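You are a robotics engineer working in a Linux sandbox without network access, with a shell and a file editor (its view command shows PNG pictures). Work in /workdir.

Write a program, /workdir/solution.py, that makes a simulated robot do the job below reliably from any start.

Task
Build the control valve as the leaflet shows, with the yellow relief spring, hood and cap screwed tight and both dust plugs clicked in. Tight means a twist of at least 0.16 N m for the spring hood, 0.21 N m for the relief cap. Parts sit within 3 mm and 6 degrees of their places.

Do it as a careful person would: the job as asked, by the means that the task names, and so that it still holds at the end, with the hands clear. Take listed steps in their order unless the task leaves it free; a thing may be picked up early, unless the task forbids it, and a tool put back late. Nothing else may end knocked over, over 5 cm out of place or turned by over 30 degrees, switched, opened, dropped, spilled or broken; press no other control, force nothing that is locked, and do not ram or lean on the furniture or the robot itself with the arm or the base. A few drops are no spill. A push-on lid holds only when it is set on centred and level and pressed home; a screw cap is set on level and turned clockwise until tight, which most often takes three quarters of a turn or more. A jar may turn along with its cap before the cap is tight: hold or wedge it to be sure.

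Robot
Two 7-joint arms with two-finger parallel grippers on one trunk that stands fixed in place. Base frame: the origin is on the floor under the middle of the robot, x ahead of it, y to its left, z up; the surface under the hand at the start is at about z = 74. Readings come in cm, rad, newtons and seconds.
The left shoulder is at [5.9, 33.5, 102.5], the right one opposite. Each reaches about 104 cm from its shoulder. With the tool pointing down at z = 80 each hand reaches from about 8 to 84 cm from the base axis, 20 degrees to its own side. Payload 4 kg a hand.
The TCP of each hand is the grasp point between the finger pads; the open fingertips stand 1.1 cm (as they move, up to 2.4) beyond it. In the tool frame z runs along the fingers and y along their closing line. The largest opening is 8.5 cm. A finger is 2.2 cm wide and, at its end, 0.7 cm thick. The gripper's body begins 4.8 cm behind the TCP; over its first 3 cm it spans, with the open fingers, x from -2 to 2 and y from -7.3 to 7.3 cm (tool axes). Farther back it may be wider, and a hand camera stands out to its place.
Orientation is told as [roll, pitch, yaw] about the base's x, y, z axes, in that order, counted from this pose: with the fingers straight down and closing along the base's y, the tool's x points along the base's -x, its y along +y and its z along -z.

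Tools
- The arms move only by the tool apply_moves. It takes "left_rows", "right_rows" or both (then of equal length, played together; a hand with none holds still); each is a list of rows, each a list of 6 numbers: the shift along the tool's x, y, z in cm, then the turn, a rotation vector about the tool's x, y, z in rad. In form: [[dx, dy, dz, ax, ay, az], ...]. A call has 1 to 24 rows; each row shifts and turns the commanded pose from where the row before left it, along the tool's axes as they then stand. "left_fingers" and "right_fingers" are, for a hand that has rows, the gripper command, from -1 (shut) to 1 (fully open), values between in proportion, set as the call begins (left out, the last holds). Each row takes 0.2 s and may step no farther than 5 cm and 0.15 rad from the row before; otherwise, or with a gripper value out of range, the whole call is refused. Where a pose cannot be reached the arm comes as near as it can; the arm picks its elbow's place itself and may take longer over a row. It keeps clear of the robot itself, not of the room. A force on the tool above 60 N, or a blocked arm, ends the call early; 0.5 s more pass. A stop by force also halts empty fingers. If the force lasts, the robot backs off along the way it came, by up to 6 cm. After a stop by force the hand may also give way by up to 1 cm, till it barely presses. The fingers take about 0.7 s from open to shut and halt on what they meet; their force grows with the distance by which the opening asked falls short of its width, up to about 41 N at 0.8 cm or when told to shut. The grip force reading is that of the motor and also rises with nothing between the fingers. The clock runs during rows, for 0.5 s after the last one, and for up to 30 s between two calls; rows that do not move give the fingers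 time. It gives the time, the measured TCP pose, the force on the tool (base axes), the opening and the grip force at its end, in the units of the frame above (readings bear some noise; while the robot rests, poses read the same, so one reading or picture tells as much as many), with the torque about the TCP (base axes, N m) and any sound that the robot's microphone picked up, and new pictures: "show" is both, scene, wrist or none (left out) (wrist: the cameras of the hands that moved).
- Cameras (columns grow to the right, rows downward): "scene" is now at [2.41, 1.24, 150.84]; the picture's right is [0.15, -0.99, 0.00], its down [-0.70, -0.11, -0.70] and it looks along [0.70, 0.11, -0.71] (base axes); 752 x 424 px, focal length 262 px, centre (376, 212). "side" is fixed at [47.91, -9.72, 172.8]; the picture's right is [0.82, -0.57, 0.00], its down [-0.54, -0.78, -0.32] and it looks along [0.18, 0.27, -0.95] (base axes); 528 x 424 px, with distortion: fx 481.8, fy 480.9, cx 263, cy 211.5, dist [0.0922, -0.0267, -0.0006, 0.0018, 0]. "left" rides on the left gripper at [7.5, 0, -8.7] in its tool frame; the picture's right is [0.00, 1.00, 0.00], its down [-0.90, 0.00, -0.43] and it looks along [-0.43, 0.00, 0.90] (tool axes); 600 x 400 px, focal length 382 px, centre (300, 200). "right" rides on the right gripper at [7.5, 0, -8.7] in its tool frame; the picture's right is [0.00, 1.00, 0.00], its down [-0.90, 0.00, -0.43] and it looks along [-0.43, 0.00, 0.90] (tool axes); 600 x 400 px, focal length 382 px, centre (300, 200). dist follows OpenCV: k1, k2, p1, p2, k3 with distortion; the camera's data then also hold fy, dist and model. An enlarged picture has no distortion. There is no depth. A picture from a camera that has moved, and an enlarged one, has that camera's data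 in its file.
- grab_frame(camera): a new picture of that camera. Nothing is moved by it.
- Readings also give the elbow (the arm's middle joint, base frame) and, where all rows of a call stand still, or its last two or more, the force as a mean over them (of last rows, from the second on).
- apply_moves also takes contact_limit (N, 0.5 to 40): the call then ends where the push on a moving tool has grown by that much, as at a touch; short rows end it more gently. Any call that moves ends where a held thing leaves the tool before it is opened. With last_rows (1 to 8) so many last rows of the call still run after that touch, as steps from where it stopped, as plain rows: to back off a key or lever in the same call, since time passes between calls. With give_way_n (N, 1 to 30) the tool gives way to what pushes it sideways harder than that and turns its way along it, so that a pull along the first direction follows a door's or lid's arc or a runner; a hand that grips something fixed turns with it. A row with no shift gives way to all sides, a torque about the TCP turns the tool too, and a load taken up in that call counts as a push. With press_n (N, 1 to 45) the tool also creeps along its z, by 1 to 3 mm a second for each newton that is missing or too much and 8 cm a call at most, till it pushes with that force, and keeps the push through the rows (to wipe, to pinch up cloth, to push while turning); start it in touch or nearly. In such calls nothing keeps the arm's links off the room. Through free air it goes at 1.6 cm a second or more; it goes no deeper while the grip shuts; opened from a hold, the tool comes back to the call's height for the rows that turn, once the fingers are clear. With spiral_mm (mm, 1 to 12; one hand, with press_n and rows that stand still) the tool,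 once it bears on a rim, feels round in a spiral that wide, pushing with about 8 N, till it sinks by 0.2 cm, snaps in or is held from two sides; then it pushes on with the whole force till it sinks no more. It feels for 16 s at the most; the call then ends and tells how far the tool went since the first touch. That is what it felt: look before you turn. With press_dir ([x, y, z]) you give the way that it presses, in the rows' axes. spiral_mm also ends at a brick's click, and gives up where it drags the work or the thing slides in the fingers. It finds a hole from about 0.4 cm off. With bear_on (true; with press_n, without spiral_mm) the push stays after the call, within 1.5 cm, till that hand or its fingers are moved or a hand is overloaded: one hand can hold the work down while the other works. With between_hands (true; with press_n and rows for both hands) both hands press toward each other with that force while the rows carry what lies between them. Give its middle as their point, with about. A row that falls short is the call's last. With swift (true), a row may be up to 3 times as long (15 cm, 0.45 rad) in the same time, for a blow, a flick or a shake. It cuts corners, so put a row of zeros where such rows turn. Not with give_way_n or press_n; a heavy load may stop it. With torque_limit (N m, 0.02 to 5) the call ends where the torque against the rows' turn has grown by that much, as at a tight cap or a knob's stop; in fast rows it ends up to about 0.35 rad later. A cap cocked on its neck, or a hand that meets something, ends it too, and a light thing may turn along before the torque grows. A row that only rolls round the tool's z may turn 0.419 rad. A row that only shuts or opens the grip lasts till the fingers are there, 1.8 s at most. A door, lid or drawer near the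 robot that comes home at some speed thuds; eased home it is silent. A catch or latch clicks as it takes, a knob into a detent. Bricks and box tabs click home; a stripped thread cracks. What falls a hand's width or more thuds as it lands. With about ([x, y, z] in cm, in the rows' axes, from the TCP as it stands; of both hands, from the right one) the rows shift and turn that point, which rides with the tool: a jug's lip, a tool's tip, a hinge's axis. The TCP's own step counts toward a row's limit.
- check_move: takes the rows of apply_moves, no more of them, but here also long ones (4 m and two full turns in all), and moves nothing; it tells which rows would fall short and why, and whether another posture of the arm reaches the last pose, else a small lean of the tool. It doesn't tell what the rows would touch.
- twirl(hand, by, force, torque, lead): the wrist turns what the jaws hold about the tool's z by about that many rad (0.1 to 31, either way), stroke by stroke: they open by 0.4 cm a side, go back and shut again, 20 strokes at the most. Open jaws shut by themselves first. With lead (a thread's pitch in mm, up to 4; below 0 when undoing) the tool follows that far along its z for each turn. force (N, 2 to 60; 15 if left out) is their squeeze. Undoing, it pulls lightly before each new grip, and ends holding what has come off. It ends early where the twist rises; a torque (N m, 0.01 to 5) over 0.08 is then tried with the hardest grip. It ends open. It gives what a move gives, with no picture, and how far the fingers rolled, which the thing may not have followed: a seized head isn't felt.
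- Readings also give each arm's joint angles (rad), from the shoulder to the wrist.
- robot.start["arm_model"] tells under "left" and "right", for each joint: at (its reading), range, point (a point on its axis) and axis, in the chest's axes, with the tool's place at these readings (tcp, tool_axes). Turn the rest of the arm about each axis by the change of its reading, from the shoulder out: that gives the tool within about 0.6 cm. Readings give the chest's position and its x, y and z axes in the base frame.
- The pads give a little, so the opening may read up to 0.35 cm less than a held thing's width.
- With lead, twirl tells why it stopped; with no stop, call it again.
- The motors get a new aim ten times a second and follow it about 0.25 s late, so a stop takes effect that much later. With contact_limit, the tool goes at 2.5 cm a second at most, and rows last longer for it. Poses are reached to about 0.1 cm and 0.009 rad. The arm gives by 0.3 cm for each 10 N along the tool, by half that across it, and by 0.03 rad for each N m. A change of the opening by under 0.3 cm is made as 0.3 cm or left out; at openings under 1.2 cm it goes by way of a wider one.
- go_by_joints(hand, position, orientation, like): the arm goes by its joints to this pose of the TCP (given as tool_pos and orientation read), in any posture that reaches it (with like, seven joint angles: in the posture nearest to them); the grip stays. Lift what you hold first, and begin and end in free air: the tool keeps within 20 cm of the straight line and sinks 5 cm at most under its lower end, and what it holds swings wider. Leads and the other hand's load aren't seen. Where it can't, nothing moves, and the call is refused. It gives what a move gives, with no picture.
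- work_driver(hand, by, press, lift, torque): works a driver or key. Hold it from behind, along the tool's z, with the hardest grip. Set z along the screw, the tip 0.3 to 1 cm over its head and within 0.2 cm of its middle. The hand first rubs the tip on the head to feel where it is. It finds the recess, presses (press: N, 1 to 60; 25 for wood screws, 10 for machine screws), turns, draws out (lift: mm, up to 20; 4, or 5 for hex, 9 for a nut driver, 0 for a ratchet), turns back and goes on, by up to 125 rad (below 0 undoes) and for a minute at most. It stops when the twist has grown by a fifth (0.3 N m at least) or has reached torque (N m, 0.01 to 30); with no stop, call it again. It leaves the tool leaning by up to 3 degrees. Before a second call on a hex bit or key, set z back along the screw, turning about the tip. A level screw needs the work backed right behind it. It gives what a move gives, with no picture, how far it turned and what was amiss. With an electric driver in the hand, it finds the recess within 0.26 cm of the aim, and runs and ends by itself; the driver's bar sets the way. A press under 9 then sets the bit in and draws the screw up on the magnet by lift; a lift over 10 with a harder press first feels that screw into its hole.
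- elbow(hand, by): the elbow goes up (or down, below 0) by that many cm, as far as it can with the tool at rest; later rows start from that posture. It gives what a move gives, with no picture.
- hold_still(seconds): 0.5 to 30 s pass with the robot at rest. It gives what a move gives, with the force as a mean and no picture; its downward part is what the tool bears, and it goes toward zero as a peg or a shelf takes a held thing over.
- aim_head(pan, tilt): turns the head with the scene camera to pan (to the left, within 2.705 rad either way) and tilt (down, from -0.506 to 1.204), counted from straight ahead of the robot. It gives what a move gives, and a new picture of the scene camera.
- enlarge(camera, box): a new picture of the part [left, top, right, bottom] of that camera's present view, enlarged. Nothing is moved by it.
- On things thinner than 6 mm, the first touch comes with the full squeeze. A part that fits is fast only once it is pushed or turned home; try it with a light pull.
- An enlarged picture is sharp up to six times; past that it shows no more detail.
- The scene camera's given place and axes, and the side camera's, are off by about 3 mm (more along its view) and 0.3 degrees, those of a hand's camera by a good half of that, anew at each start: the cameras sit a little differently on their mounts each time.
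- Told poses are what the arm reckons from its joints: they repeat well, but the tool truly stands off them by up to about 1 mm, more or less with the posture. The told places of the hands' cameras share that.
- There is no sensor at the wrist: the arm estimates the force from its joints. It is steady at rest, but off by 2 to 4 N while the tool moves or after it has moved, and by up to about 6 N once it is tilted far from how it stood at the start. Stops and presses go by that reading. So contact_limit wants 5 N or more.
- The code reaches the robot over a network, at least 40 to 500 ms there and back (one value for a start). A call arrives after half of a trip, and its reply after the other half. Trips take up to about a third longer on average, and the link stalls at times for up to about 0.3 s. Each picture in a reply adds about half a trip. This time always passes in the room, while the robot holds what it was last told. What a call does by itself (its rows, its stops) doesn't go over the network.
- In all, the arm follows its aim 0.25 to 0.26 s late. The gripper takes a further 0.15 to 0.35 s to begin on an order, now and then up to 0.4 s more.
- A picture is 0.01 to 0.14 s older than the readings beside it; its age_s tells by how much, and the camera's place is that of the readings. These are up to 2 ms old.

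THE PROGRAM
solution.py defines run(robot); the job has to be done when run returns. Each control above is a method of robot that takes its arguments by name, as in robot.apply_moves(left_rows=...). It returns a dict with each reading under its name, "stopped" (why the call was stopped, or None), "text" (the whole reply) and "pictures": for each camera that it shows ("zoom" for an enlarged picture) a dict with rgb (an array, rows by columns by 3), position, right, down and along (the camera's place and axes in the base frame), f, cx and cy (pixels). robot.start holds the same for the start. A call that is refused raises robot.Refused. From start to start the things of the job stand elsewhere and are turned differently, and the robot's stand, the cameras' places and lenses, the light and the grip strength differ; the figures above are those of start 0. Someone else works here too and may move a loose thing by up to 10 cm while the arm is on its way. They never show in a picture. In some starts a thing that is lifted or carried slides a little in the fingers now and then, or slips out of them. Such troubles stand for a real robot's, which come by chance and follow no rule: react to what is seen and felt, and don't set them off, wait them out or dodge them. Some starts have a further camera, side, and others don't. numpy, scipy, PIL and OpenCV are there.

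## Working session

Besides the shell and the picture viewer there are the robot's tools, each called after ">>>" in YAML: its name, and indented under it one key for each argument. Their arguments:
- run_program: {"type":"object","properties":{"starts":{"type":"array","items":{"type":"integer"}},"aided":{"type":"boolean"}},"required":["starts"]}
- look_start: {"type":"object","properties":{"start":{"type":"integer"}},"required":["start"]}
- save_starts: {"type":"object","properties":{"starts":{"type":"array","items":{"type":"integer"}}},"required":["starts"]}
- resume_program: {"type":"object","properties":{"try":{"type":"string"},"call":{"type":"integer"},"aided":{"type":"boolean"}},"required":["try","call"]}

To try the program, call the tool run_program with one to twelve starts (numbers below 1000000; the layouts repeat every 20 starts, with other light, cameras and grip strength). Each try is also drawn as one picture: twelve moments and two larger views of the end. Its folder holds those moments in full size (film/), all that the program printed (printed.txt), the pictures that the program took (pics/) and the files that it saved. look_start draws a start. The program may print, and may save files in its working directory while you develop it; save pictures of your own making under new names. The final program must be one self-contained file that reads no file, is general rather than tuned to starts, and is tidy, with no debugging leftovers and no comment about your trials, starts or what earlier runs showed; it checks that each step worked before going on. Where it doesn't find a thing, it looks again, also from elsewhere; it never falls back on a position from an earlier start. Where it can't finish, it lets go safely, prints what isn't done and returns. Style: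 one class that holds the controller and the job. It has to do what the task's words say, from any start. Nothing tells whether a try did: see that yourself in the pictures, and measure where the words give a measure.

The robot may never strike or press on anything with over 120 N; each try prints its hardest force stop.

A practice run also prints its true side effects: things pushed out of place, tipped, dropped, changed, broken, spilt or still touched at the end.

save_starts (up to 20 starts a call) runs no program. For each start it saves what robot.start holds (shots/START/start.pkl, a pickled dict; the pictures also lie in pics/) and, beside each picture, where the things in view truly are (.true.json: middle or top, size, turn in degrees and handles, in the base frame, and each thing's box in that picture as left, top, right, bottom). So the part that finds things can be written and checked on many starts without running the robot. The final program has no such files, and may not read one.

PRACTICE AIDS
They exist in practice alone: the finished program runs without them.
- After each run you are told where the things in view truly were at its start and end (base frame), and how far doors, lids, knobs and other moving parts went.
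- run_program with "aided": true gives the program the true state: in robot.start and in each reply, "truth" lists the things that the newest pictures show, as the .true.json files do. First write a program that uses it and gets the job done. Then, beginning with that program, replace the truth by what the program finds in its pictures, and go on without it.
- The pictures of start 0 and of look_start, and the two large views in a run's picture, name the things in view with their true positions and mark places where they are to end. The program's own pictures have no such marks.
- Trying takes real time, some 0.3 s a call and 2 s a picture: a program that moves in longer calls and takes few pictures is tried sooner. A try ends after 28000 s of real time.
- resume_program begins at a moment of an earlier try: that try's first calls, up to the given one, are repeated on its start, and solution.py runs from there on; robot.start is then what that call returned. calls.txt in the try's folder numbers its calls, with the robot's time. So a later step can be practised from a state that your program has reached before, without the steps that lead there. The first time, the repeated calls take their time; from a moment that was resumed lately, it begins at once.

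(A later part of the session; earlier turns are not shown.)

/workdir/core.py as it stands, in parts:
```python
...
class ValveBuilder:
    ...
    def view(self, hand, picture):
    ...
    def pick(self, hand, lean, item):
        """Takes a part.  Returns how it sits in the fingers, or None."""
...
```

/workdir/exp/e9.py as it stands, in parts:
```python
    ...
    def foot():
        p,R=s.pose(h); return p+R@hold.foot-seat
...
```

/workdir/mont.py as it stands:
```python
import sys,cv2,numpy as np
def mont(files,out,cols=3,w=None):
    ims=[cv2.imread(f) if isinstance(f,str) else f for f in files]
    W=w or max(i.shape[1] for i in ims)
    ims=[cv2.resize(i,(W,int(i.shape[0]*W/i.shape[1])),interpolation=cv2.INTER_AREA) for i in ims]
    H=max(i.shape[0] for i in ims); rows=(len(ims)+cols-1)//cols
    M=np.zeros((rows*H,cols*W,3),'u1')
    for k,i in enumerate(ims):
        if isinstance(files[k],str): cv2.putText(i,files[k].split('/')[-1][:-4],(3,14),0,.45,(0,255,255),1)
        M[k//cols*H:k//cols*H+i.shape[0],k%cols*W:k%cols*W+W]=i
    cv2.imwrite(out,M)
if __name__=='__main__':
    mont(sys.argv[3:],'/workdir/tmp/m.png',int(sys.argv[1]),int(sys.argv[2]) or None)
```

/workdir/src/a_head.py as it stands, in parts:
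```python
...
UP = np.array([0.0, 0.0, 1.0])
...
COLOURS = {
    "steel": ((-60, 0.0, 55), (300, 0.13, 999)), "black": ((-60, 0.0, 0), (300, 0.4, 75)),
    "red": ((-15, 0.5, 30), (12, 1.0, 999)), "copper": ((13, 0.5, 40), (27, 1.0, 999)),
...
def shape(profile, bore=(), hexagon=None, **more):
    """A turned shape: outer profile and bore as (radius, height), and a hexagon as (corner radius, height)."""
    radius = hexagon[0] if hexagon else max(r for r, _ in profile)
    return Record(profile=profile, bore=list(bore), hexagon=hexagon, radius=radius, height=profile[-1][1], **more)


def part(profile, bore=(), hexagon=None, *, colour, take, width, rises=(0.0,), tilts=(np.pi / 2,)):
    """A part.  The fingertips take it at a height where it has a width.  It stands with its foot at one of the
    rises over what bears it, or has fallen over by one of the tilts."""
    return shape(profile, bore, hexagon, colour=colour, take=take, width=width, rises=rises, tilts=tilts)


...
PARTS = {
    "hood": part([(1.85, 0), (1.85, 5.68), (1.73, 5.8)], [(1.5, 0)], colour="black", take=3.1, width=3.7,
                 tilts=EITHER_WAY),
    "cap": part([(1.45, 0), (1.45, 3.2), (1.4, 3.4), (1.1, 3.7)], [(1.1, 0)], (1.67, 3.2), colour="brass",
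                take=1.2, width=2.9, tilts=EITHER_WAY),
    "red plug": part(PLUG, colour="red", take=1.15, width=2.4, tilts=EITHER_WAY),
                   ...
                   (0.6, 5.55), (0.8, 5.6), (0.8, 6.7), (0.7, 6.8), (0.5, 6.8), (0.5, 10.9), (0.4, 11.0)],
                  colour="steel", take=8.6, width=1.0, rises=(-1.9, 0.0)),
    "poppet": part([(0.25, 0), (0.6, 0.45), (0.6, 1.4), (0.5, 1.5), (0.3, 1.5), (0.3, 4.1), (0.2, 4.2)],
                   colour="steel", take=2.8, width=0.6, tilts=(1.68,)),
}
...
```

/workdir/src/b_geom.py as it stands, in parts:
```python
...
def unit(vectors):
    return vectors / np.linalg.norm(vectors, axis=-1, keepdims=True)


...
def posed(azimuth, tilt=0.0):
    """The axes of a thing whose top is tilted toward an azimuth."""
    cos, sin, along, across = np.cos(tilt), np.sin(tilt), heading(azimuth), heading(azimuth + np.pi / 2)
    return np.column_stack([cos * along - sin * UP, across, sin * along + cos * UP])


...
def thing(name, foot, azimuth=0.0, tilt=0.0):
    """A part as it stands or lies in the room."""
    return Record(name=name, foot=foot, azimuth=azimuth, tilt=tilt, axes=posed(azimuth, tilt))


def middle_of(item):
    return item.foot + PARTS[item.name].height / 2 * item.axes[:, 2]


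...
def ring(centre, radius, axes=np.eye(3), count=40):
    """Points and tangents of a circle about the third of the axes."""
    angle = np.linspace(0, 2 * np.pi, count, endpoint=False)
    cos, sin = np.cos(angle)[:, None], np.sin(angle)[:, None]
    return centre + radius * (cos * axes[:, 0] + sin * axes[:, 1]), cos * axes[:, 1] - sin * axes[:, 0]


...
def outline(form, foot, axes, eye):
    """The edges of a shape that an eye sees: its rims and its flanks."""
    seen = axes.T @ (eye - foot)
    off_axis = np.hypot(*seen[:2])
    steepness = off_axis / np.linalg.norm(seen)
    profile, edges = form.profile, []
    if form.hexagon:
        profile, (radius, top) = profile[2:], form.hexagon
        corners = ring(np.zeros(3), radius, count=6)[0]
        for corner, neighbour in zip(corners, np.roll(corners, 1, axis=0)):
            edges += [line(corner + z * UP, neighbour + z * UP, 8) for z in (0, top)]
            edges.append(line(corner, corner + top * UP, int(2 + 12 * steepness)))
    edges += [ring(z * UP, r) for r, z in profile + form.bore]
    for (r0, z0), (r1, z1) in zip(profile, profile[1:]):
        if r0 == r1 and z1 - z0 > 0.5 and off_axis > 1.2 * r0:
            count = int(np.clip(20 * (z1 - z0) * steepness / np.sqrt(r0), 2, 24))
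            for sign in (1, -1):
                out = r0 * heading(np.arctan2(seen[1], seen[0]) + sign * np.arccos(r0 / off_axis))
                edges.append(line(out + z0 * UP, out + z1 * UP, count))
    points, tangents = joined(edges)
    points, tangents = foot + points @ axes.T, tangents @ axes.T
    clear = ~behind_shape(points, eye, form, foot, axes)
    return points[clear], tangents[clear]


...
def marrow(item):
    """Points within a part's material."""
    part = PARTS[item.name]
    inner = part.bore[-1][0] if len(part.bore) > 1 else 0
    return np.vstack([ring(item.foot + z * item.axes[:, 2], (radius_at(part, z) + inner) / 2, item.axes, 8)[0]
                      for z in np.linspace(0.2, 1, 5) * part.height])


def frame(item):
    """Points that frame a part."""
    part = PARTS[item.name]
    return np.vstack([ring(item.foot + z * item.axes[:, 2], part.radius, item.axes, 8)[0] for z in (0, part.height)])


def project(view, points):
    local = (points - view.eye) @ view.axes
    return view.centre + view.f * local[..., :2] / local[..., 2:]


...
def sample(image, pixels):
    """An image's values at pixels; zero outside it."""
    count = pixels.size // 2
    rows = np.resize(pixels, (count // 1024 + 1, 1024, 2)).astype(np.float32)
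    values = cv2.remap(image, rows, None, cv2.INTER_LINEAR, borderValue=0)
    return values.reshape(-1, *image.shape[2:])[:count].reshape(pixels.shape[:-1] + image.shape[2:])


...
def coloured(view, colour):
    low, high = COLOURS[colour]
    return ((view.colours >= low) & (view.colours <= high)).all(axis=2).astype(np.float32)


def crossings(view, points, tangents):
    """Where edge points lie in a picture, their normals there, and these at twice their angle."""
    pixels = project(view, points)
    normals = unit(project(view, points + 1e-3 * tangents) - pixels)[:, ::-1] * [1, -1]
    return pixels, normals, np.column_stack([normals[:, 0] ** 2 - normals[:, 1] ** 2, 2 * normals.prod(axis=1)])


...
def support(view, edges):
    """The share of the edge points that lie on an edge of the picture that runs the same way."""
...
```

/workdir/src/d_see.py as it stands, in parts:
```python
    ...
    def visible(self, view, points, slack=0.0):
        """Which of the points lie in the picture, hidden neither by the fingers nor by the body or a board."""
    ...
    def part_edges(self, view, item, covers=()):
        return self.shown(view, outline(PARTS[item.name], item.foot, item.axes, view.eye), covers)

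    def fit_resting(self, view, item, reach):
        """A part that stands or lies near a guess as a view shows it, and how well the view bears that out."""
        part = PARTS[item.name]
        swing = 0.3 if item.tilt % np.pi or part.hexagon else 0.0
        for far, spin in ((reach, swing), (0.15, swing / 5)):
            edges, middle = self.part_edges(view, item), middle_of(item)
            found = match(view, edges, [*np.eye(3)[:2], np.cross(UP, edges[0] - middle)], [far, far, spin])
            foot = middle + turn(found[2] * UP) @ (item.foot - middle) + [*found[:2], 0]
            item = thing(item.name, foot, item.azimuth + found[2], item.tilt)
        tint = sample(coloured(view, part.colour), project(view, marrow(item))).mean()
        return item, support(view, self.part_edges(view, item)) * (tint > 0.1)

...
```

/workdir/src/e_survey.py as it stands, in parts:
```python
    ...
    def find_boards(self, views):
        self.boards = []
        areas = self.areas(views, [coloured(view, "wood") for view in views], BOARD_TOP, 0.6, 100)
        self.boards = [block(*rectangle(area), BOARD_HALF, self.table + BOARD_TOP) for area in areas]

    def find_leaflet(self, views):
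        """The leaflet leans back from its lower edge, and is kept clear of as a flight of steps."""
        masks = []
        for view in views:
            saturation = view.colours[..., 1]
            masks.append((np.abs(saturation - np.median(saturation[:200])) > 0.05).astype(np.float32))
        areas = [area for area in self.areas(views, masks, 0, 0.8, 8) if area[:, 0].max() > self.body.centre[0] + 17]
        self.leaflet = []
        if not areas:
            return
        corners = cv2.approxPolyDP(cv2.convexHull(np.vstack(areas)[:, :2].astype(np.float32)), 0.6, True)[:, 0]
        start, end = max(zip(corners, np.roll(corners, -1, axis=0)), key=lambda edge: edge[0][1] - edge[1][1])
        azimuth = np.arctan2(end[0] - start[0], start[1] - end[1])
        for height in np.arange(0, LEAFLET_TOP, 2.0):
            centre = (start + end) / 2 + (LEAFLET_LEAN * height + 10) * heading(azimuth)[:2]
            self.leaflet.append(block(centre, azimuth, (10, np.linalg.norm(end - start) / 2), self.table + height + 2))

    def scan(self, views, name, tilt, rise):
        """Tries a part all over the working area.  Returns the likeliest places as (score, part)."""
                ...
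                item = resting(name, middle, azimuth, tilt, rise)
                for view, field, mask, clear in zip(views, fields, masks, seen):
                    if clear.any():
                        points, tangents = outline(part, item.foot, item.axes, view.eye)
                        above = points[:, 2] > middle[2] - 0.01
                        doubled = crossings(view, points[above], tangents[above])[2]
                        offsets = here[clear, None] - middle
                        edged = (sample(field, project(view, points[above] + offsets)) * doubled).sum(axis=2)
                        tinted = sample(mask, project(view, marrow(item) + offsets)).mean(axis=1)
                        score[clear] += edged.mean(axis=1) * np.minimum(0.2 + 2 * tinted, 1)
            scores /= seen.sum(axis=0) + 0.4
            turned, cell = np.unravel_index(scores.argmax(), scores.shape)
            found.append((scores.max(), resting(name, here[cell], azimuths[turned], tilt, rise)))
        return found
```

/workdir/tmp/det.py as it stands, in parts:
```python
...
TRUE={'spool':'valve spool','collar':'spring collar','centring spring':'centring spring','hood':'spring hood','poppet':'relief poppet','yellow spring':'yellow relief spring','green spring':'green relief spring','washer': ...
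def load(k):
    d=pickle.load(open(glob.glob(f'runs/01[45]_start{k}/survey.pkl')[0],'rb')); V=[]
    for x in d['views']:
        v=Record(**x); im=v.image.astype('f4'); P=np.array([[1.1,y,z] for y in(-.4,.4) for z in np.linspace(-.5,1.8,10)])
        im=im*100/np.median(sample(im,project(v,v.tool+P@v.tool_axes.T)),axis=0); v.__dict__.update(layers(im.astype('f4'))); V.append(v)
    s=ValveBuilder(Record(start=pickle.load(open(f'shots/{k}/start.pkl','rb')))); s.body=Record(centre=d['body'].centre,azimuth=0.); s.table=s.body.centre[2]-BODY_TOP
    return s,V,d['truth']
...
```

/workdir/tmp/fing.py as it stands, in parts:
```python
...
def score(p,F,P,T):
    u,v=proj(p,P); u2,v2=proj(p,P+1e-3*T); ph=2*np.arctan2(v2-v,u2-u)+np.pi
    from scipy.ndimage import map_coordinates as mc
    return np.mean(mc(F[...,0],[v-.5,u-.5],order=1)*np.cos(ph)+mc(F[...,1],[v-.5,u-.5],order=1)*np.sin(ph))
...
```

```bash
cd /workdir && cat > tmp/det3.py <<'E'
exec(open('tmp/det.py').read().split("if __name__")[0])
from mont import mont
ims=[]
for k in (8,11,13,16,2):
    s,V,T=load(k); V=V[2:]
    for name in('poppet','spool'):
      t=T[TRUE[name]][0]; it=thing(name,np.r_[t['centre'][:2],t['foot_top_z'][0]]); n=0
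      for v in V:
        if s.visible(v,frame(it)[8:],0.).all() and n<4:
            c=project(v,middle_of(it)).round().astype(int); n+=1
            im=np.clip(v.image,0,255).astype('u1')[...,::-1].copy(); m=im.copy(); m[coloured(v,'steel')>0]=(255,0,255)
            e=s.part_edges(v,it); R=45 if name=='poppet' else 70
            a=[cv2.resize(cv2.getRectSubPix(x,(2*R,2*R),tuple(map(float,c))),(200,200),interpolation=cv2.INTER_CUBIC) for x in(im,m)]
            for u in (project(v,e[0])-c)*100/R+100: cv2.circle(a[1],tuple(u.round().astype(int)),0,(0,255,0),-1)
            ims.append(np.vstack(a))
      ims+=[np.zeros((400,200,3),'u1')]*(4-n)
mont(ims,'tmp/m.png',8)
E
python3 tmp/det3.py
```

```text
(no output)
```

View /workdir/tmp/m.png

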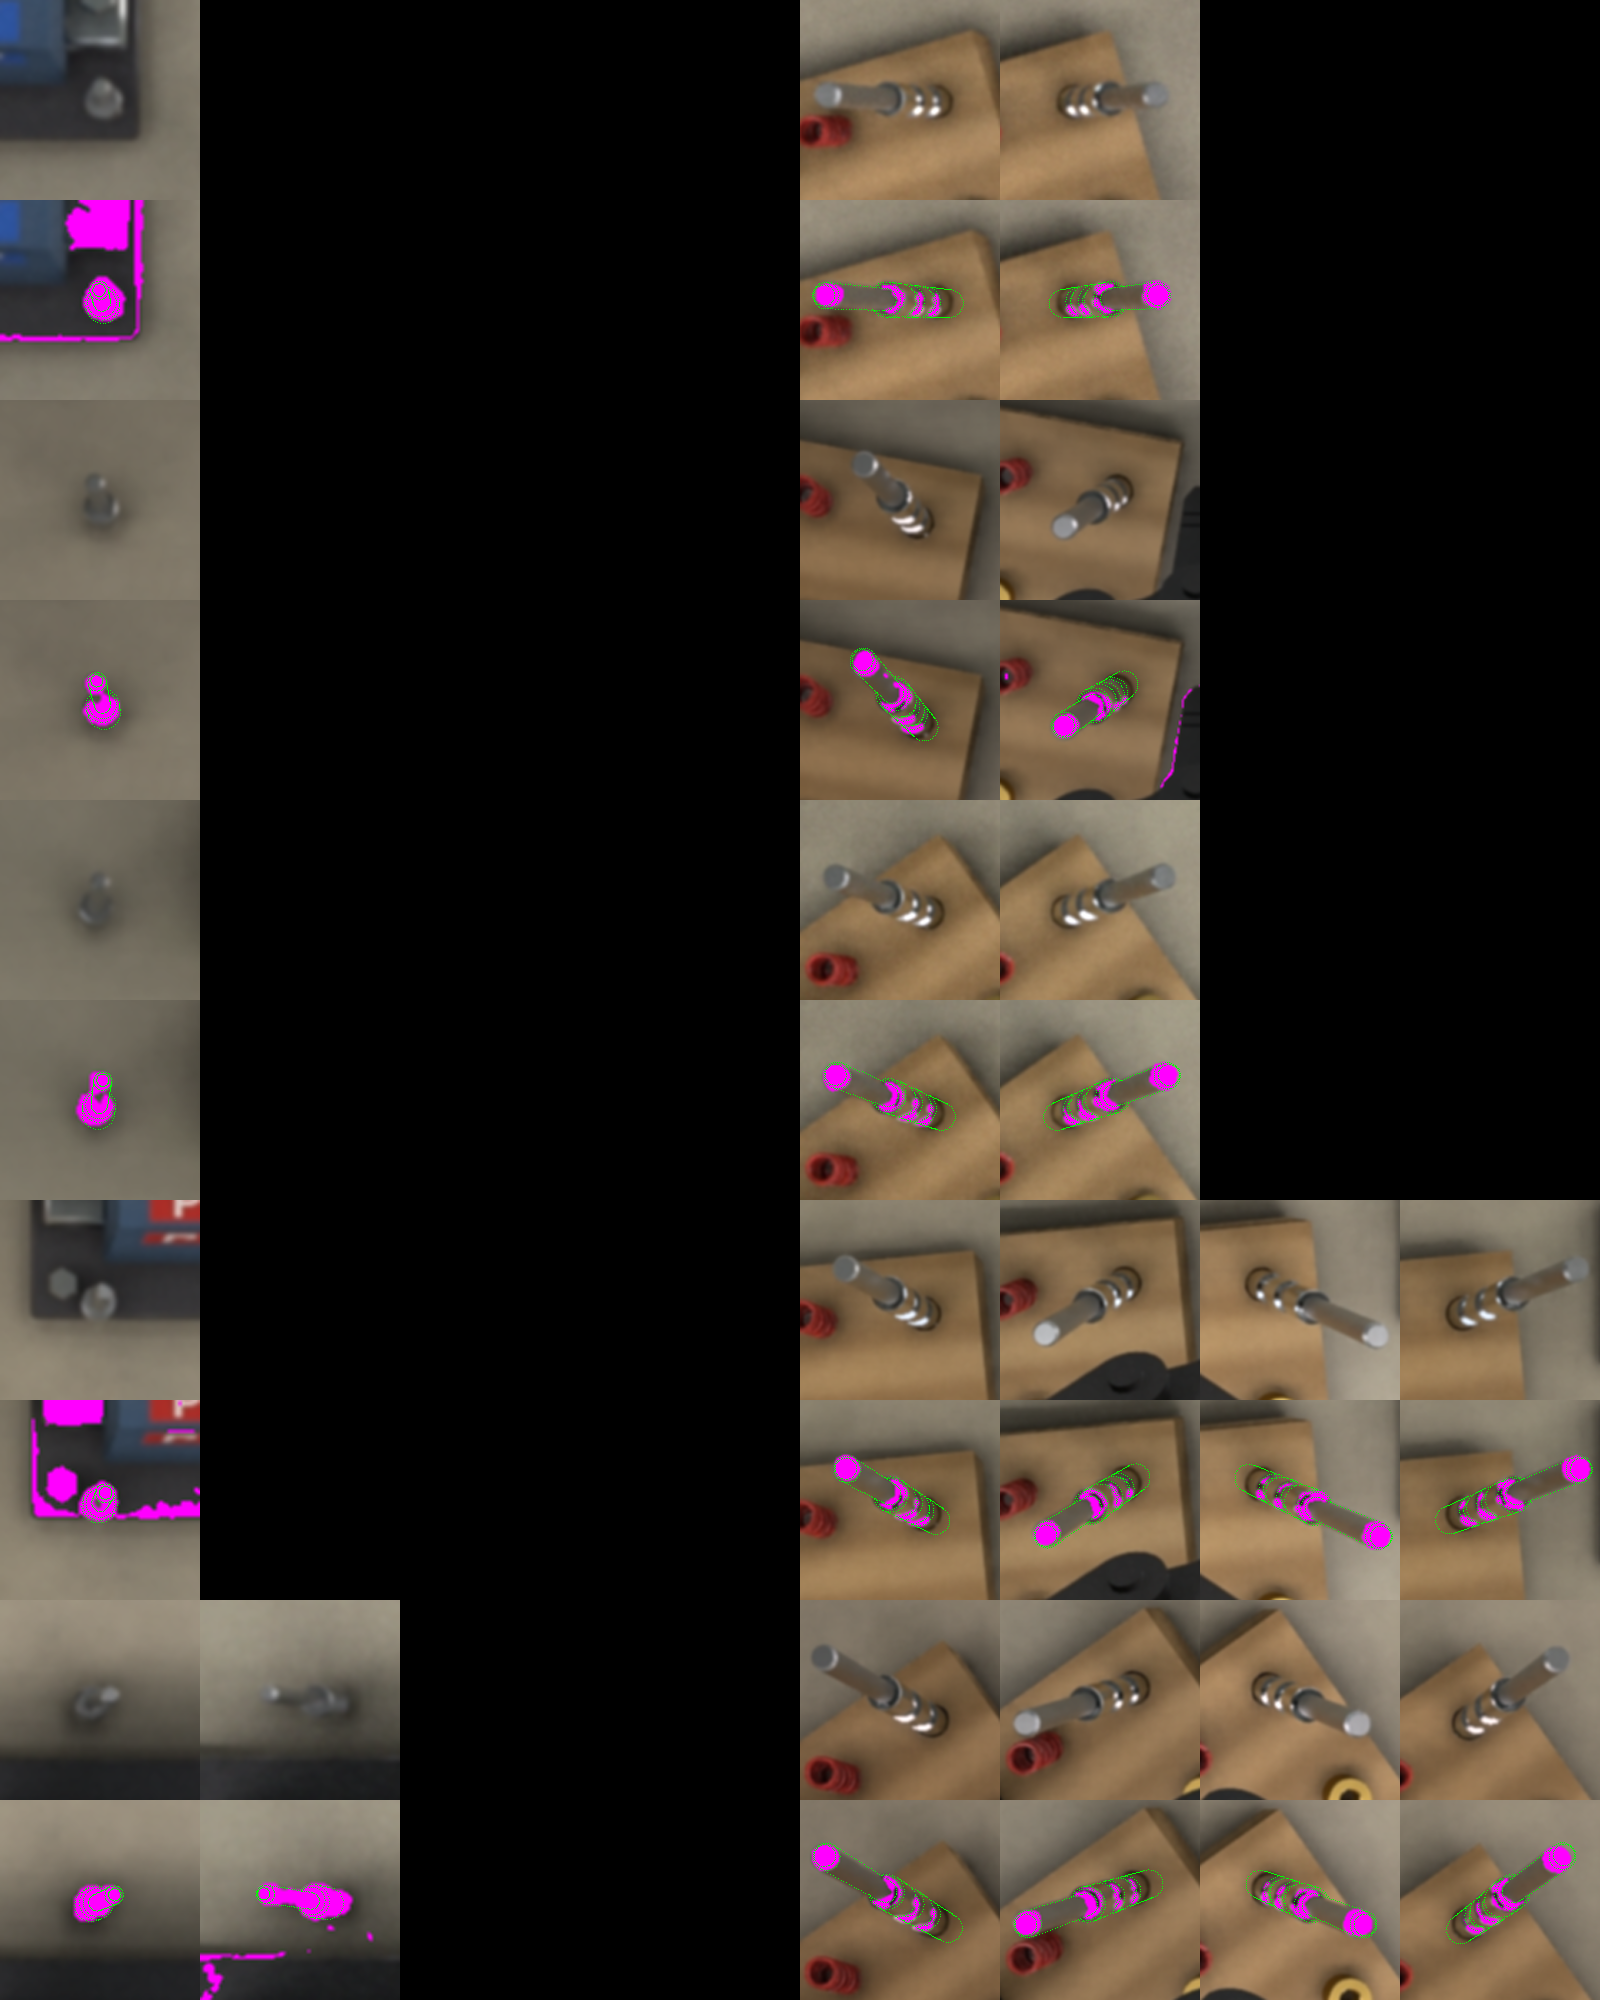

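```bash
cd /workdir
python3 - <<'E'
import re
def sub(f,a,b):
    t=open(f).read(); assert t.count(a)==1,(f,a,t.count(a)); open(f,'w').write(t.replace(a,b))
sub('src/b_geom.py',"edges += [ring(z * UP, r) for r, z in profile + form.bore]","edges += [ring(z * UP, r, count=int(np.clip(40 * r, 12, 48))) for r, z in profile + form.bore]")
sub('src/a_head.py','''colour, take, width, rises=(0.0,), tilts=(np.pi / 2,)):
    """A part.  The fingertips take it at a height where it has a width.  It stands with its foot at one of the
    rises over what bears it, or has fallen over by one of the tilts."""
    return shape(profile, bore, hexagon, colour=colour, take=take, width=width, rises=rises, tilts=tilts)''','''colour, take, width, tint=0.6, rises=(0.0,), tilts=(np.pi / 2,)):
    """A part.  At least a share of it, the tint, shows its colour.  The fingertips take it at a height where it has
    a width.  It stands with its foot at one of the rises over what bears it, or has fallen by one of the tilts."""
    return shape(profile, bore, hexagon, colour=colour, tint=tint, take=take, width=width, rises=rises, tilts=tilts)''')
sub('src/a_head.py','colour="steel", take=8.6,','colour="steel", tint=0.15, take=8.6,')
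sub('src/a_head.py','colour="steel", take=2.8,','colour="steel", tint=0.8, take=2.8,')
sub('src/e_survey.py',"np.minimum(0.2 + 2 * tinted, 1)","np.minimum(tinted / part.tint, 1)")
sub('src/e_survey.py',"""            masks.append((np.abs(saturation - np.median(saturation[:200])) > 0.05).astype(np.float32))
""","""            unlike_table = (np.abs(saturation - np.median(saturation[:200])) > 0.05).astype(np.float32)
            masks.append(cv2.morphologyEx(unlike_table, cv2.MORPH_CLOSE, np.ones((15, 15))))
""")
sub('src/d_see.py',"support(view, self.part_edges(view, item)) * (tint > 0.1)","support(view, self.part_edges(view, item)) * min(2 * tint / part.tint, 1)")
E
cat > tmp/det2.py <<'E'
exec(open('tmp/det.py').read().split("if __name__")[0])
def rate(s,V,item):
    ok=[v for v in V if s.visible(v,frame(item)[8:],0.3).all() and s.visible(v,middle_of(item)[None]).all()]
    fits=[s.fit_resting(v,item,.2) for v in ok]
    return sum(q for _,q in fits)/(len(fits)+.3),[int(q*100) for _,q in fits]
for k in map(int,sys.argv[1:]):
    s,V,T=load(k); V=V[1:]; t0=time.time()
    s.find_boards(V); s.find_leaflet(V); out=[]
    if s.leaflet: l=s.leaflet[0]; out.append(f'L{l[0]-10*np.cos(l[2]):.0f},{l[1]-10*np.sin(l[2]):.0f},{np.degrees(l[2]):.0f},w{2*l[4]:.0f}')
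    for name,p in PARTS.items():
        tr=[np.r_[t['centre'][:2],t['foot_top_z'][0]] for t in T[TRUE[name]]]
        if name in('cap','collar','spool','poppet','washer'):
            F=sorted([f for r in p.rises for f in s.scan(V,name,0.,r)],key=lambda f:-f[0])[:8]
            R=[(*rate(s,V,f[1]),f[1],f[0]) for i,f in enumerate(F)]
            good=[max([f for f in R if np.linalg.norm(f[2].foot-t)<.6],key=lambda f:f[3],default=(0,0,None,0)) for t in tr]
            B=[f for f in R if min(np.linalg.norm((f[2].foot-t)[:2]) for t in tr)>1.3 or abs(f[2].foot[2]-tr[0][2])>.5] or [(0,0,0,0)]
            g=min(good,key=lambda g:g[0])
            out.append(f"{name[:3]} c{g[3]*100:.0f}/{max(b[3] for b in B)*100:.0f} r{g[0]*100:.0f}/{max(b[0] for b in B)*100:.0f}")
        s.loose+=[thing(name,t) for t in tr]
    print(k,*out,f'{time.time()-t0:.0f}s',flush=True)
E
export OMP_NUM_THREADS=1 OPENBLAS_NUM_THREADS=1; (python3 tmp/det2.py 0 1 2 3 4 5 6 7 8 9 > tmp/o1.txt 2>&1 &  python3 tmp/det2.py 10 11 12 13 14 15 16 17 18 19 > tmp/o2.txt 2>&1; wait); cat tmp/o1.txt tmp/o2.txt
```

```text
0 L90,-1,-7,w11 cap c41/20 r70/31 col c49/31 r80/53 was c68/43 r91/89 spo c38/34 r61/56 pop c33/23 r61/52 12s
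1 cap c35/22 r69/34 col c54/30 r84/42 was c67/40 r91/86 spo c40/32 r72/56 pop c27/24 r59/55 12s
2 L87,3,-13,w34 cap c32/20 r56/33 col c52/19 r81/30 was c59/35 r80/77 spo c38/30 r76/45 pop c23/23 r57/53 11s
3 L92,-2,-11,w38 cap c32/25 r66/29 col c51/32 r83/42 was c60/44 r84/82 spo c35/27 r69/58 pop c29/19 r66/51 11s
4 L86,-5,18,w28 cap c37/21 r71/33 col c46/33 r81/54 was c70/54 r90/90 spo c37/37 r70/58 pop c22/21 r52/52 11s
5 L90,18,2,w32 cap c37/20 r69/32 col c54/26 r82/39 was c69/45 r90/90 spo c40/31 r68/45 pop c31/23 r71/54 12s
6 L87,16,12,w36 cap c39/19 r70/26 col c57/29 r86/44 was c66/42 r89/89 spo c35/30 r72/55 pop c30/25 r67/54 12s
7 cap c43/32 r69/35 col c41/33 r64/30 was c67/41 r88/87 spo c31/31 r49/50 pop c28/22 r64/55 11s
8 L88,-5,-3,w42 cap c40/18 r74/22 col c45/21 r77/37 was c69/47 r90/90 spo c35/33 r61/46 pop c31/26 r65/55 11s
9 L87,11,-17,w25 cap c44/28 r79/31 col c51/30 r80/47 was c72/45 r91/92 spo c35/30 r73/49 pop c30/24 r50/55 12s
10 L88,12,-18,w20 cap c40/23 r62/39 col c56/34 r83/35 was c68/39 r87/83 spo c38/33 r66/57 pop c29/25 r59/50 12s
11 L80,3,1,w23 cap c45/23 r76/41 col c56/32 r83/37 was c69/36 r92/86 spo c42/32 r72/57 pop c22/28 r64/54 13s
12 L89,24,15,w17 cap c39/21 r75/36 col c54/35 r85/35 was c68/51 r87/90 spo c42/31 r74/49 pop c25/24 r61/55 12s
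13 L90,-16,-11,w9 cap c43/23 r75/26 col c50/41 r77/64 was c72/45 r91/90 spo c36/34 r65/43 pop c21/22 r55/50 13s
14 L85,11,3,w42 cap c33/36 r56/47 col c51/31 r80/67 was c64/50 r82/82 spo c30/35 r61/57 pop c21/22 r63/50 10s
15 L89,3,-15,w17 cap c42/21 r62/37 col c52/27 r80/43 was c66/39 r90/88 spo c35/34 r72/62 pop c18/26 r52/51 11s
16 L88,25,15,w21 cap c39/17 r73/26 col c57/25 r86/43 was c67/39 r90/80 spo c42/33 r75/57 pop c27/22 r66/56 12s
17 L87,27,20,w19 cap c37/23 r68/31 col c56/39 r83/45 was c67/46 r85/84 spo c34/33 r67/55 pop c29/25 r59/53 9s
18 L84,2,18,w23 cap c43/18 r74/47 col c55/34 r85/55 was c67/54 r89/89 spo c33/33 r61/57 pop c25/26 r59/51 12s
19 L89,20,10,w18 cap c40/24 r77/27 col c59/34 r83/59 was c72/55 r89/89 spo c40/37 r72/48 pop c27/24 r61/52 12s
```

```bash
cd /workdir && cat > ed.py <<'E'
def sub(f,a,b):
    t=open(f).read(); assert t.count(a)==1,(f,a[:60],t.count(a)); open(f,'w').write(t.replace(a,b))
E
python3 - <<'E'
from ed import sub
sub('src/b_geom.py','''def frame(item):''','''def halo(item, eye):
    """Points that an eye sees just outside a part."""
    part = PARTS[item.name]
    spine = item.foot + np.linspace(0, part.height, 6)[:, None] * item.axes[:, 2]
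    sight = unit(middle_of(item) - eye)
    facing = posed(np.arctan2(sight[1], sight[0]), np.arccos(sight[2]))
    points = np.vstack([ring(centre, part.radius + 0.4, facing, 12)[0] for centre in spine])
    apart = np.linalg.norm(np.cross(spine - eye, unit(points - eye)[:, None]), axis=2)
    return points[apart.min(axis=1) > part.radius + 0.3]


def frame(item):''')
sub('src/b_geom.py','''def crossings(view''','''def colour_fit(view, mask, item, offsets=0.0):
    """How well a mask fills a part and spares what is round it, from 0 to 1."""
    inside, outside = (sample(mask, project(view, points + offsets)).mean(axis=-1)
                       for points in (marrow(item), halo(item, view.eye)))
    return np.minimum(inside / PARTS[item.name].tint, 1) * (1 - outside) ** 2


def crossings(view''')
sub('src/e_survey.py','''                        tinted = sample(mask, project(view, marrow(item) + offsets)).mean(axis=1)
                        score[clear] += edged.mean(axis=1) * np.minimum(tinted / part.tint, 1)
''','''                        score[clear] += edged.mean(axis=1) * colour_fit(view, mask, item, offsets)
''')
sub('src/d_see.py','''        tint = sample(coloured(view, part.colour), project(view, marrow(item))).mean()
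        return item, support(view, self.part_edges(view, item)) * min(2 * tint / part.tint, 1)''','''        return item, support(view, self.part_edges(view, item)) * colour_fit(view, coloured(view, part.colour), item)''')
E
export OMP_NUM_THREADS=1 OPENBLAS_NUM_THREADS=1; (python3 tmp/det2.py 0 1 2 3 4 5 6 7 8 9 > tmp/o1.txt 2>&1 &  python3 tmp/det2.py 10 11 12 13 14 15 16 17 18 19 > tmp/o2.txt 2>&1; wait); cat tmp/o1.txt tmp/o2.txt | sed 's/L[^ ]* //'
```

```text
0 cap c41/19 r70/27 col c49/31 r80/40 was c68/43 r91/89 spo c37/34 r61/56 pop c33/19 r61/43 10s
1 cap c35/22 r69/31 col c54/29 r84/38 was c67/39 r91/79 spo c40/32 r72/56 pop c27/15 r59/36 12s
2 cap c32/20 r56/30 col c52/17 r81/22 was c59/31 r80/79 spo c38/27 r76/45 pop c23/13 r57/24 11s
3 cap c32/25 r66/26 col c51/32 r83/36 was c60/44 r84/82 spo c35/27 r67/58 pop c24/12 r59/23 10s
4 cap c37/21 r71/33 col c46/32 r81/35 was c70/53 r90/90 spo c35/34 r67/58 pop c22/10 r52/32 11s
5 cap c37/20 r69/28 col c54/26 r82/39 was c69/44 r90/90 spo c40/29 r68/43 pop c31/11 r66/32 11s
6 cap c39/19 r70/24 col c57/29 r86/22 was c66/41 r89/89 spo c35/29 r72/55 pop c30/17 r63/39 12s
7 cap c42/32 r69/35 col c41/31 r64/24 was c67/41 r88/87 spo c31/31 r49/50 pop c28/18 r57/47 11s
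8 cap c40/18 r74/22 col c45/21 r77/28 was c69/46 r90/90 spo c35/31 r61/46 pop c30/11 r57/32 11s
9 cap c44/28 r79/29 col c51/28 r80/29 was c72/42 r91/92 spo c35/26 r73/49 pop c23/11 r34/35 11s
10 cap c40/23 r62/34 col c56/34 r83/35 was c68/39 r87/86 spo c38/33 r66/57 pop c29/16 r57/38 11s
11 cap c45/23 r76/35 col c56/31 r83/24 was c69/34 r92/57 spo c42/32 r72/57 pop c22/20 r57/47 12s
12 cap c39/21 r75/31 col c54/35 r85/30 was c68/51 r87/90 spo c42/31 r74/47 pop c25/12 r54/31 12s
13 cap c43/23 r75/21 col c50/41 r77/42 was c72/44 r91/90 spo c36/32 r65/43 pop c21/16 r49/30 12s
14 cap c33/36 r56/47 col c51/31 r80/51 was c64/50 r82/82 spo c30/35 r61/57 pop c21/15 r55/35 11s
15 cap c42/21 r62/32 col c52/26 r80/31 was c66/37 r90/85 spo c35/33 r72/62 pop c16/15 r42/37 11s
16 cap c39/17 r73/23 col c57/24 r86/31 was c67/38 r90/70 spo c42/33 r75/57 pop c20/14 r42/41 12s
17 cap c37/23 r68/30 col c56/39 r83/45 was c67/46 r85/84 spo c34/33 r67/55 pop c29/13 r54/28 10s
18 cap c43/18 r74/41 col c55/34 r85/37 was c67/54 r89/89 spo c33/33 r61/57 pop c25/12 r54/28 11s
19 cap c40/24 r77/22 col c59/34 r83/30 was c72/55 r89/89 spo c40/37 r72/47 pop c27/13 r60/38 12s
```

```bash
cd /workdir && cat > tmp/det3.py <<'E'
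exec(open('tmp/det.py').read().split("if __name__")[0])
from mont import mont
ims=[]
for k in (11,18,4):
    s,V,T=load(k); V=V[2:]
    for v in (V[2],V[8]):
        im=np.clip(v.image,0,255).astype('u1')[...,::-1].copy(); sat=v.colours[...,1]; print(np.median(sat[:200]))
        ims+=[im[:240],cv2.applyColorMap(np.clip(sat*800,0,255).astype('u1'),cv2.COLORMAP_TURBO)[:240]]
mont(ims,'tmp/m.png',4,450)
E
python3 tmp/det3.py
```

```text
0.07202612
0.15869336
0.059415713
0.1651452
0.17308816
0.15092888
```

View /workdir/tmp/m.png

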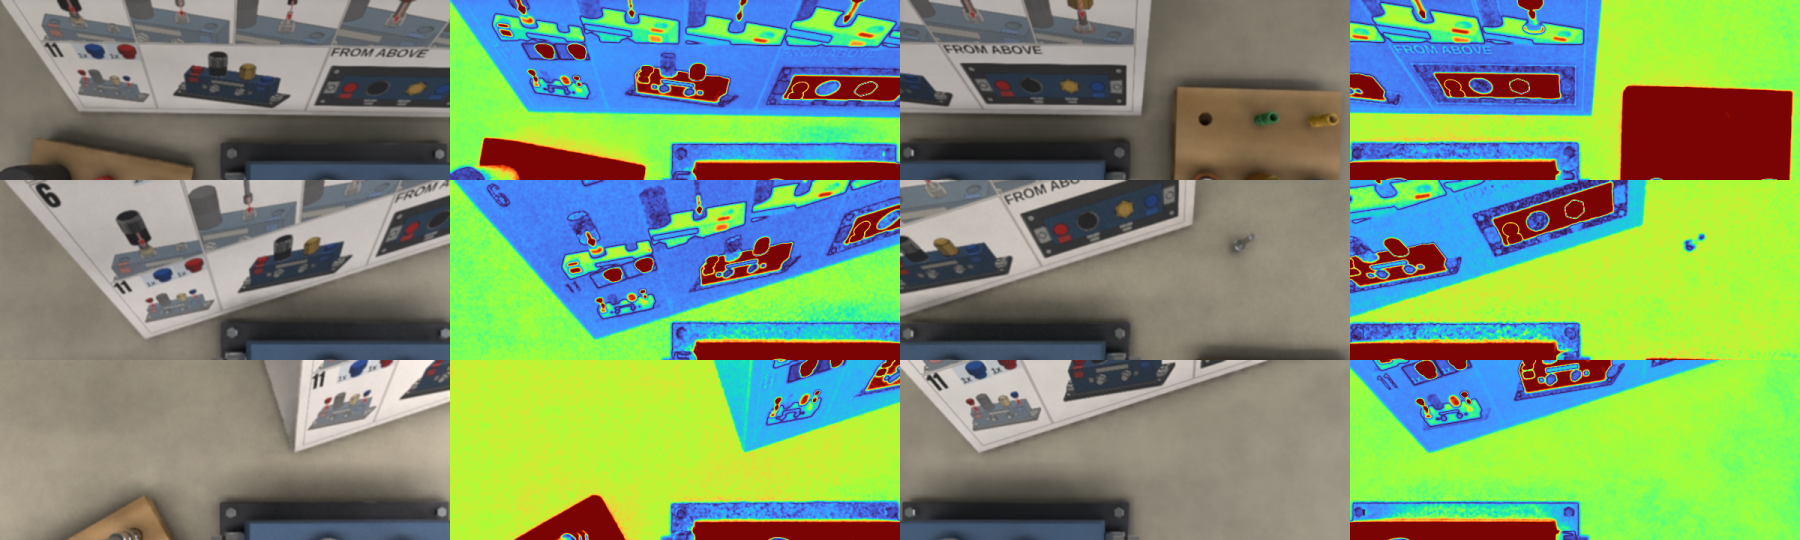

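```bash
cd /workdir && python3 - <<'E'
from ed import sub
sub('src/a_head.py','(300, 0.13, 999)','(300, 0.11, 999)')
sub('src/a_head.py','tint=0.8, take=2.8','tint=0.7, take=2.8')
sub('src/e_survey.py',"""        masks = []
        for view in views:
            saturation = view.colours[..., 1]
            unlike_table = (np.abs(saturation - np.median(saturation[:200])) > 0.05).astype(np.float32)
            masks.append(cv2.morphologyEx(unlike_table, cv2.MORPH_CLOSE, np.ones((15, 15))))
        areas = [area for area in self.areas(views, masks, 0, 0.8, 8) if""","""        masks = [cv2.morphologyEx(coloured(view, "steel"), cv2.MORPH_CLOSE, np.ones((9, 9))) for view in views]
        areas = [area for area in self.areas(views, masks, 0, 0.7, 6) if""")
E
sed -i 's/"steel"/"grey"/g' src/*.py; sed -i "s/'steel'/'grey'/g" tmp/det*.py
sed -i "s/if name in('cap','collar','spool','poppet','washer')/if name in('spool','poppet')/" tmp/det2.py
export OMP_NUM_THREADS=1 OPENBLAS_NUM_THREADS=1; (python3 tmp/det2.py 0 1 2 3 4 5 6 7 8 9 > tmp/o1.txt 2>&1 &  python3 tmp/det2.py 10 11 12 13 14 15 16 17 18 19 > tmp/o2.txt 2>&1; wait); cat tmp/o1.txt tmp/o2.txt
```

```text
0 L90,-1,-5,w11 spo c37/34 r61/56 pop c29/19 r54/44 5s
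1 spo c40/32 r72/56 pop c26/16 r56/40 5s
2 L87,3,-13,w34 spo c38/29 r76/45 pop c23/9 r57/28 5s
3 L92,-3,-11,w38 spo c35/27 r67/57 pop c27/15 r63/24 5s
4 L86,-5,18,w28 spo c35/34 r67/58 pop c22/11 r52/33 5s
5 L90,18,1,w32 spo c40/29 r68/43 pop c30/11 r65/33 5s
6 L87,16,12,w36 spo c35/29 r72/55 pop c29/14 r62/40 5s
7 spo c31/31 r49/50 pop c29/18 r60/49 4s
8 L88,-5,-3,w42 spo c35/31 r61/46 pop c31/11 r61/35 4s
9 L87,11,-17,w25 spo c35/27 r73/49 pop c23/11 r35/36 5s
10 L88,12,-18,w20 spo c38/33 r66/57 pop c27/16 r51/39 5s
11 L79,13,-1,w40 spo c42/31 r72/57 pop c21/20 r55/49 5s
12 L89,24,15,w17 spo c41/31 r74/47 pop c25/14 r55/30 5s
13 L90,-16,-11,w9 spo c36/34 r65/43 pop c19/16 r47/33 4s
14 L85,11,3,w42 spo c30/35 r61/57 pop c20/15 r54/35 5s
15 L89,3,-15,w17 spo c35/33 r72/62 pop c17/15 r42/39 4s
16 L88,25,15,w21 spo c42/33 r75/57 pop c20/14 r46/42 5s
17 L87,26,20,w19 spo c34/33 r67/55 pop c29/13 r52/30 5s
18 L81,11,17,w41 spo c33/33 r61/57 pop c25/12 r55/32 5s
19 L89,21,10,w19 spo c40/37 r72/47 pop c27/14 r58/34 5s
```

```bash
cd /workdir
python3 - <<'E'
import pickle,glob,numpy as np
from collections import defaultdict
D=defaultdict(list)
for f in sorted(glob.glob('runs/012_start*/records.pkl')):
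    R=pickle.load(open(f,'rb')); g=None
    for r in R:
        if r['tag']=='gripped': g=r; first=True
        elif r['tag']=='above' and first and g and g['name']==r['name']:
            first=False; d=r['err']-g['err']; D[r['name']].append(r['err'])
            if np.linalg.norm(d)>.13 or r['truth']['tilt']>=2: print(f[9:16],r['name'],d.round(2),r['truth']['tilt'],end=' | ')
print()
for n,e in D.items(): e=np.array(e); print(n,len(e),np.median(e,axis=0).round(2),e.std(axis=0).round(2))
E
```

```text
start10 poppet [-0.   -0.04 -0.14] 0 | start10 washer [ 0.06 -0.08  0.09] 0 | start10 cap [ 0.06 -0.02 -0.29] 4 | start11 centring spring [ 0.03  0.14 -0.06] 0 | start11 relief spring [-0.08 -0.08  0.07] 0 | start11 red plug [-0.15  0.08 -0.11] 0 | start12 centring spring [ 0.   -0.18  0.01] 0 | start13 collar [ 0.02  0.08 -0.01] 2 | start13 poppet [-0.09  0.01 -0.13] 0 | start13 red plug [-0.13  0.13 -0.04] 0 | start14 centring spring [-0.06  0.02  0.19] 0 | start14 washer [0.08 0.1  0.02] 2 | start15 blue plug [-0.07 -0.03 -0.11] 0 | start3/ centring spring [-0.03 -0.14 -0.08] 0 | start5/ hood [ 0.06 -0.12 -0.03] 0 | start5/ cap [-0.08  0.1   0.18] 0 | start6/ blue plug [-0.1   0.1  -0.06] 0 | start7/ collar [ 0.01  0.01 -0.1 ] 4 | start7/ cap [ 0.02 -0.04 -0.07] 2 | start8/ red plug [ 0.1  -0.    0.12] 0 | start9/ poppet [ 0.02 -0.12  0.03] 0 | 
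spool 12 [-0.01  0.01  0.01] [0.08 0.04 0.04]
collar 24 [-0.04 -0.   -0.01] [0.07 0.05 0.04]
centring spring 12 [-0.04 -0.01  0.06] [0.07 0.04 0.07]
hood 12 [-0.04 -0.02 -0.03] [0.08 0.05 0.06]
poppet 10 [-0.04 -0.02 -0.  ] [0.07 0.07 0.08]
relief spring 11 [-0.02 -0.02  0.05] [0.06 0.07 0.05]
washer 11 [-0.03 -0.03 -0.01] [0.06 0.05 0.04]
cap 10 [-0.03 -0.02 -0.01] [0.05 0.05 0.11]
red plug 10 [-0.02  0.05 -0.03] [0.05 0.06 0.05]
blue plug 10 [-0.03 -0.   -0.01] [0.06 0.05 0.03]
```

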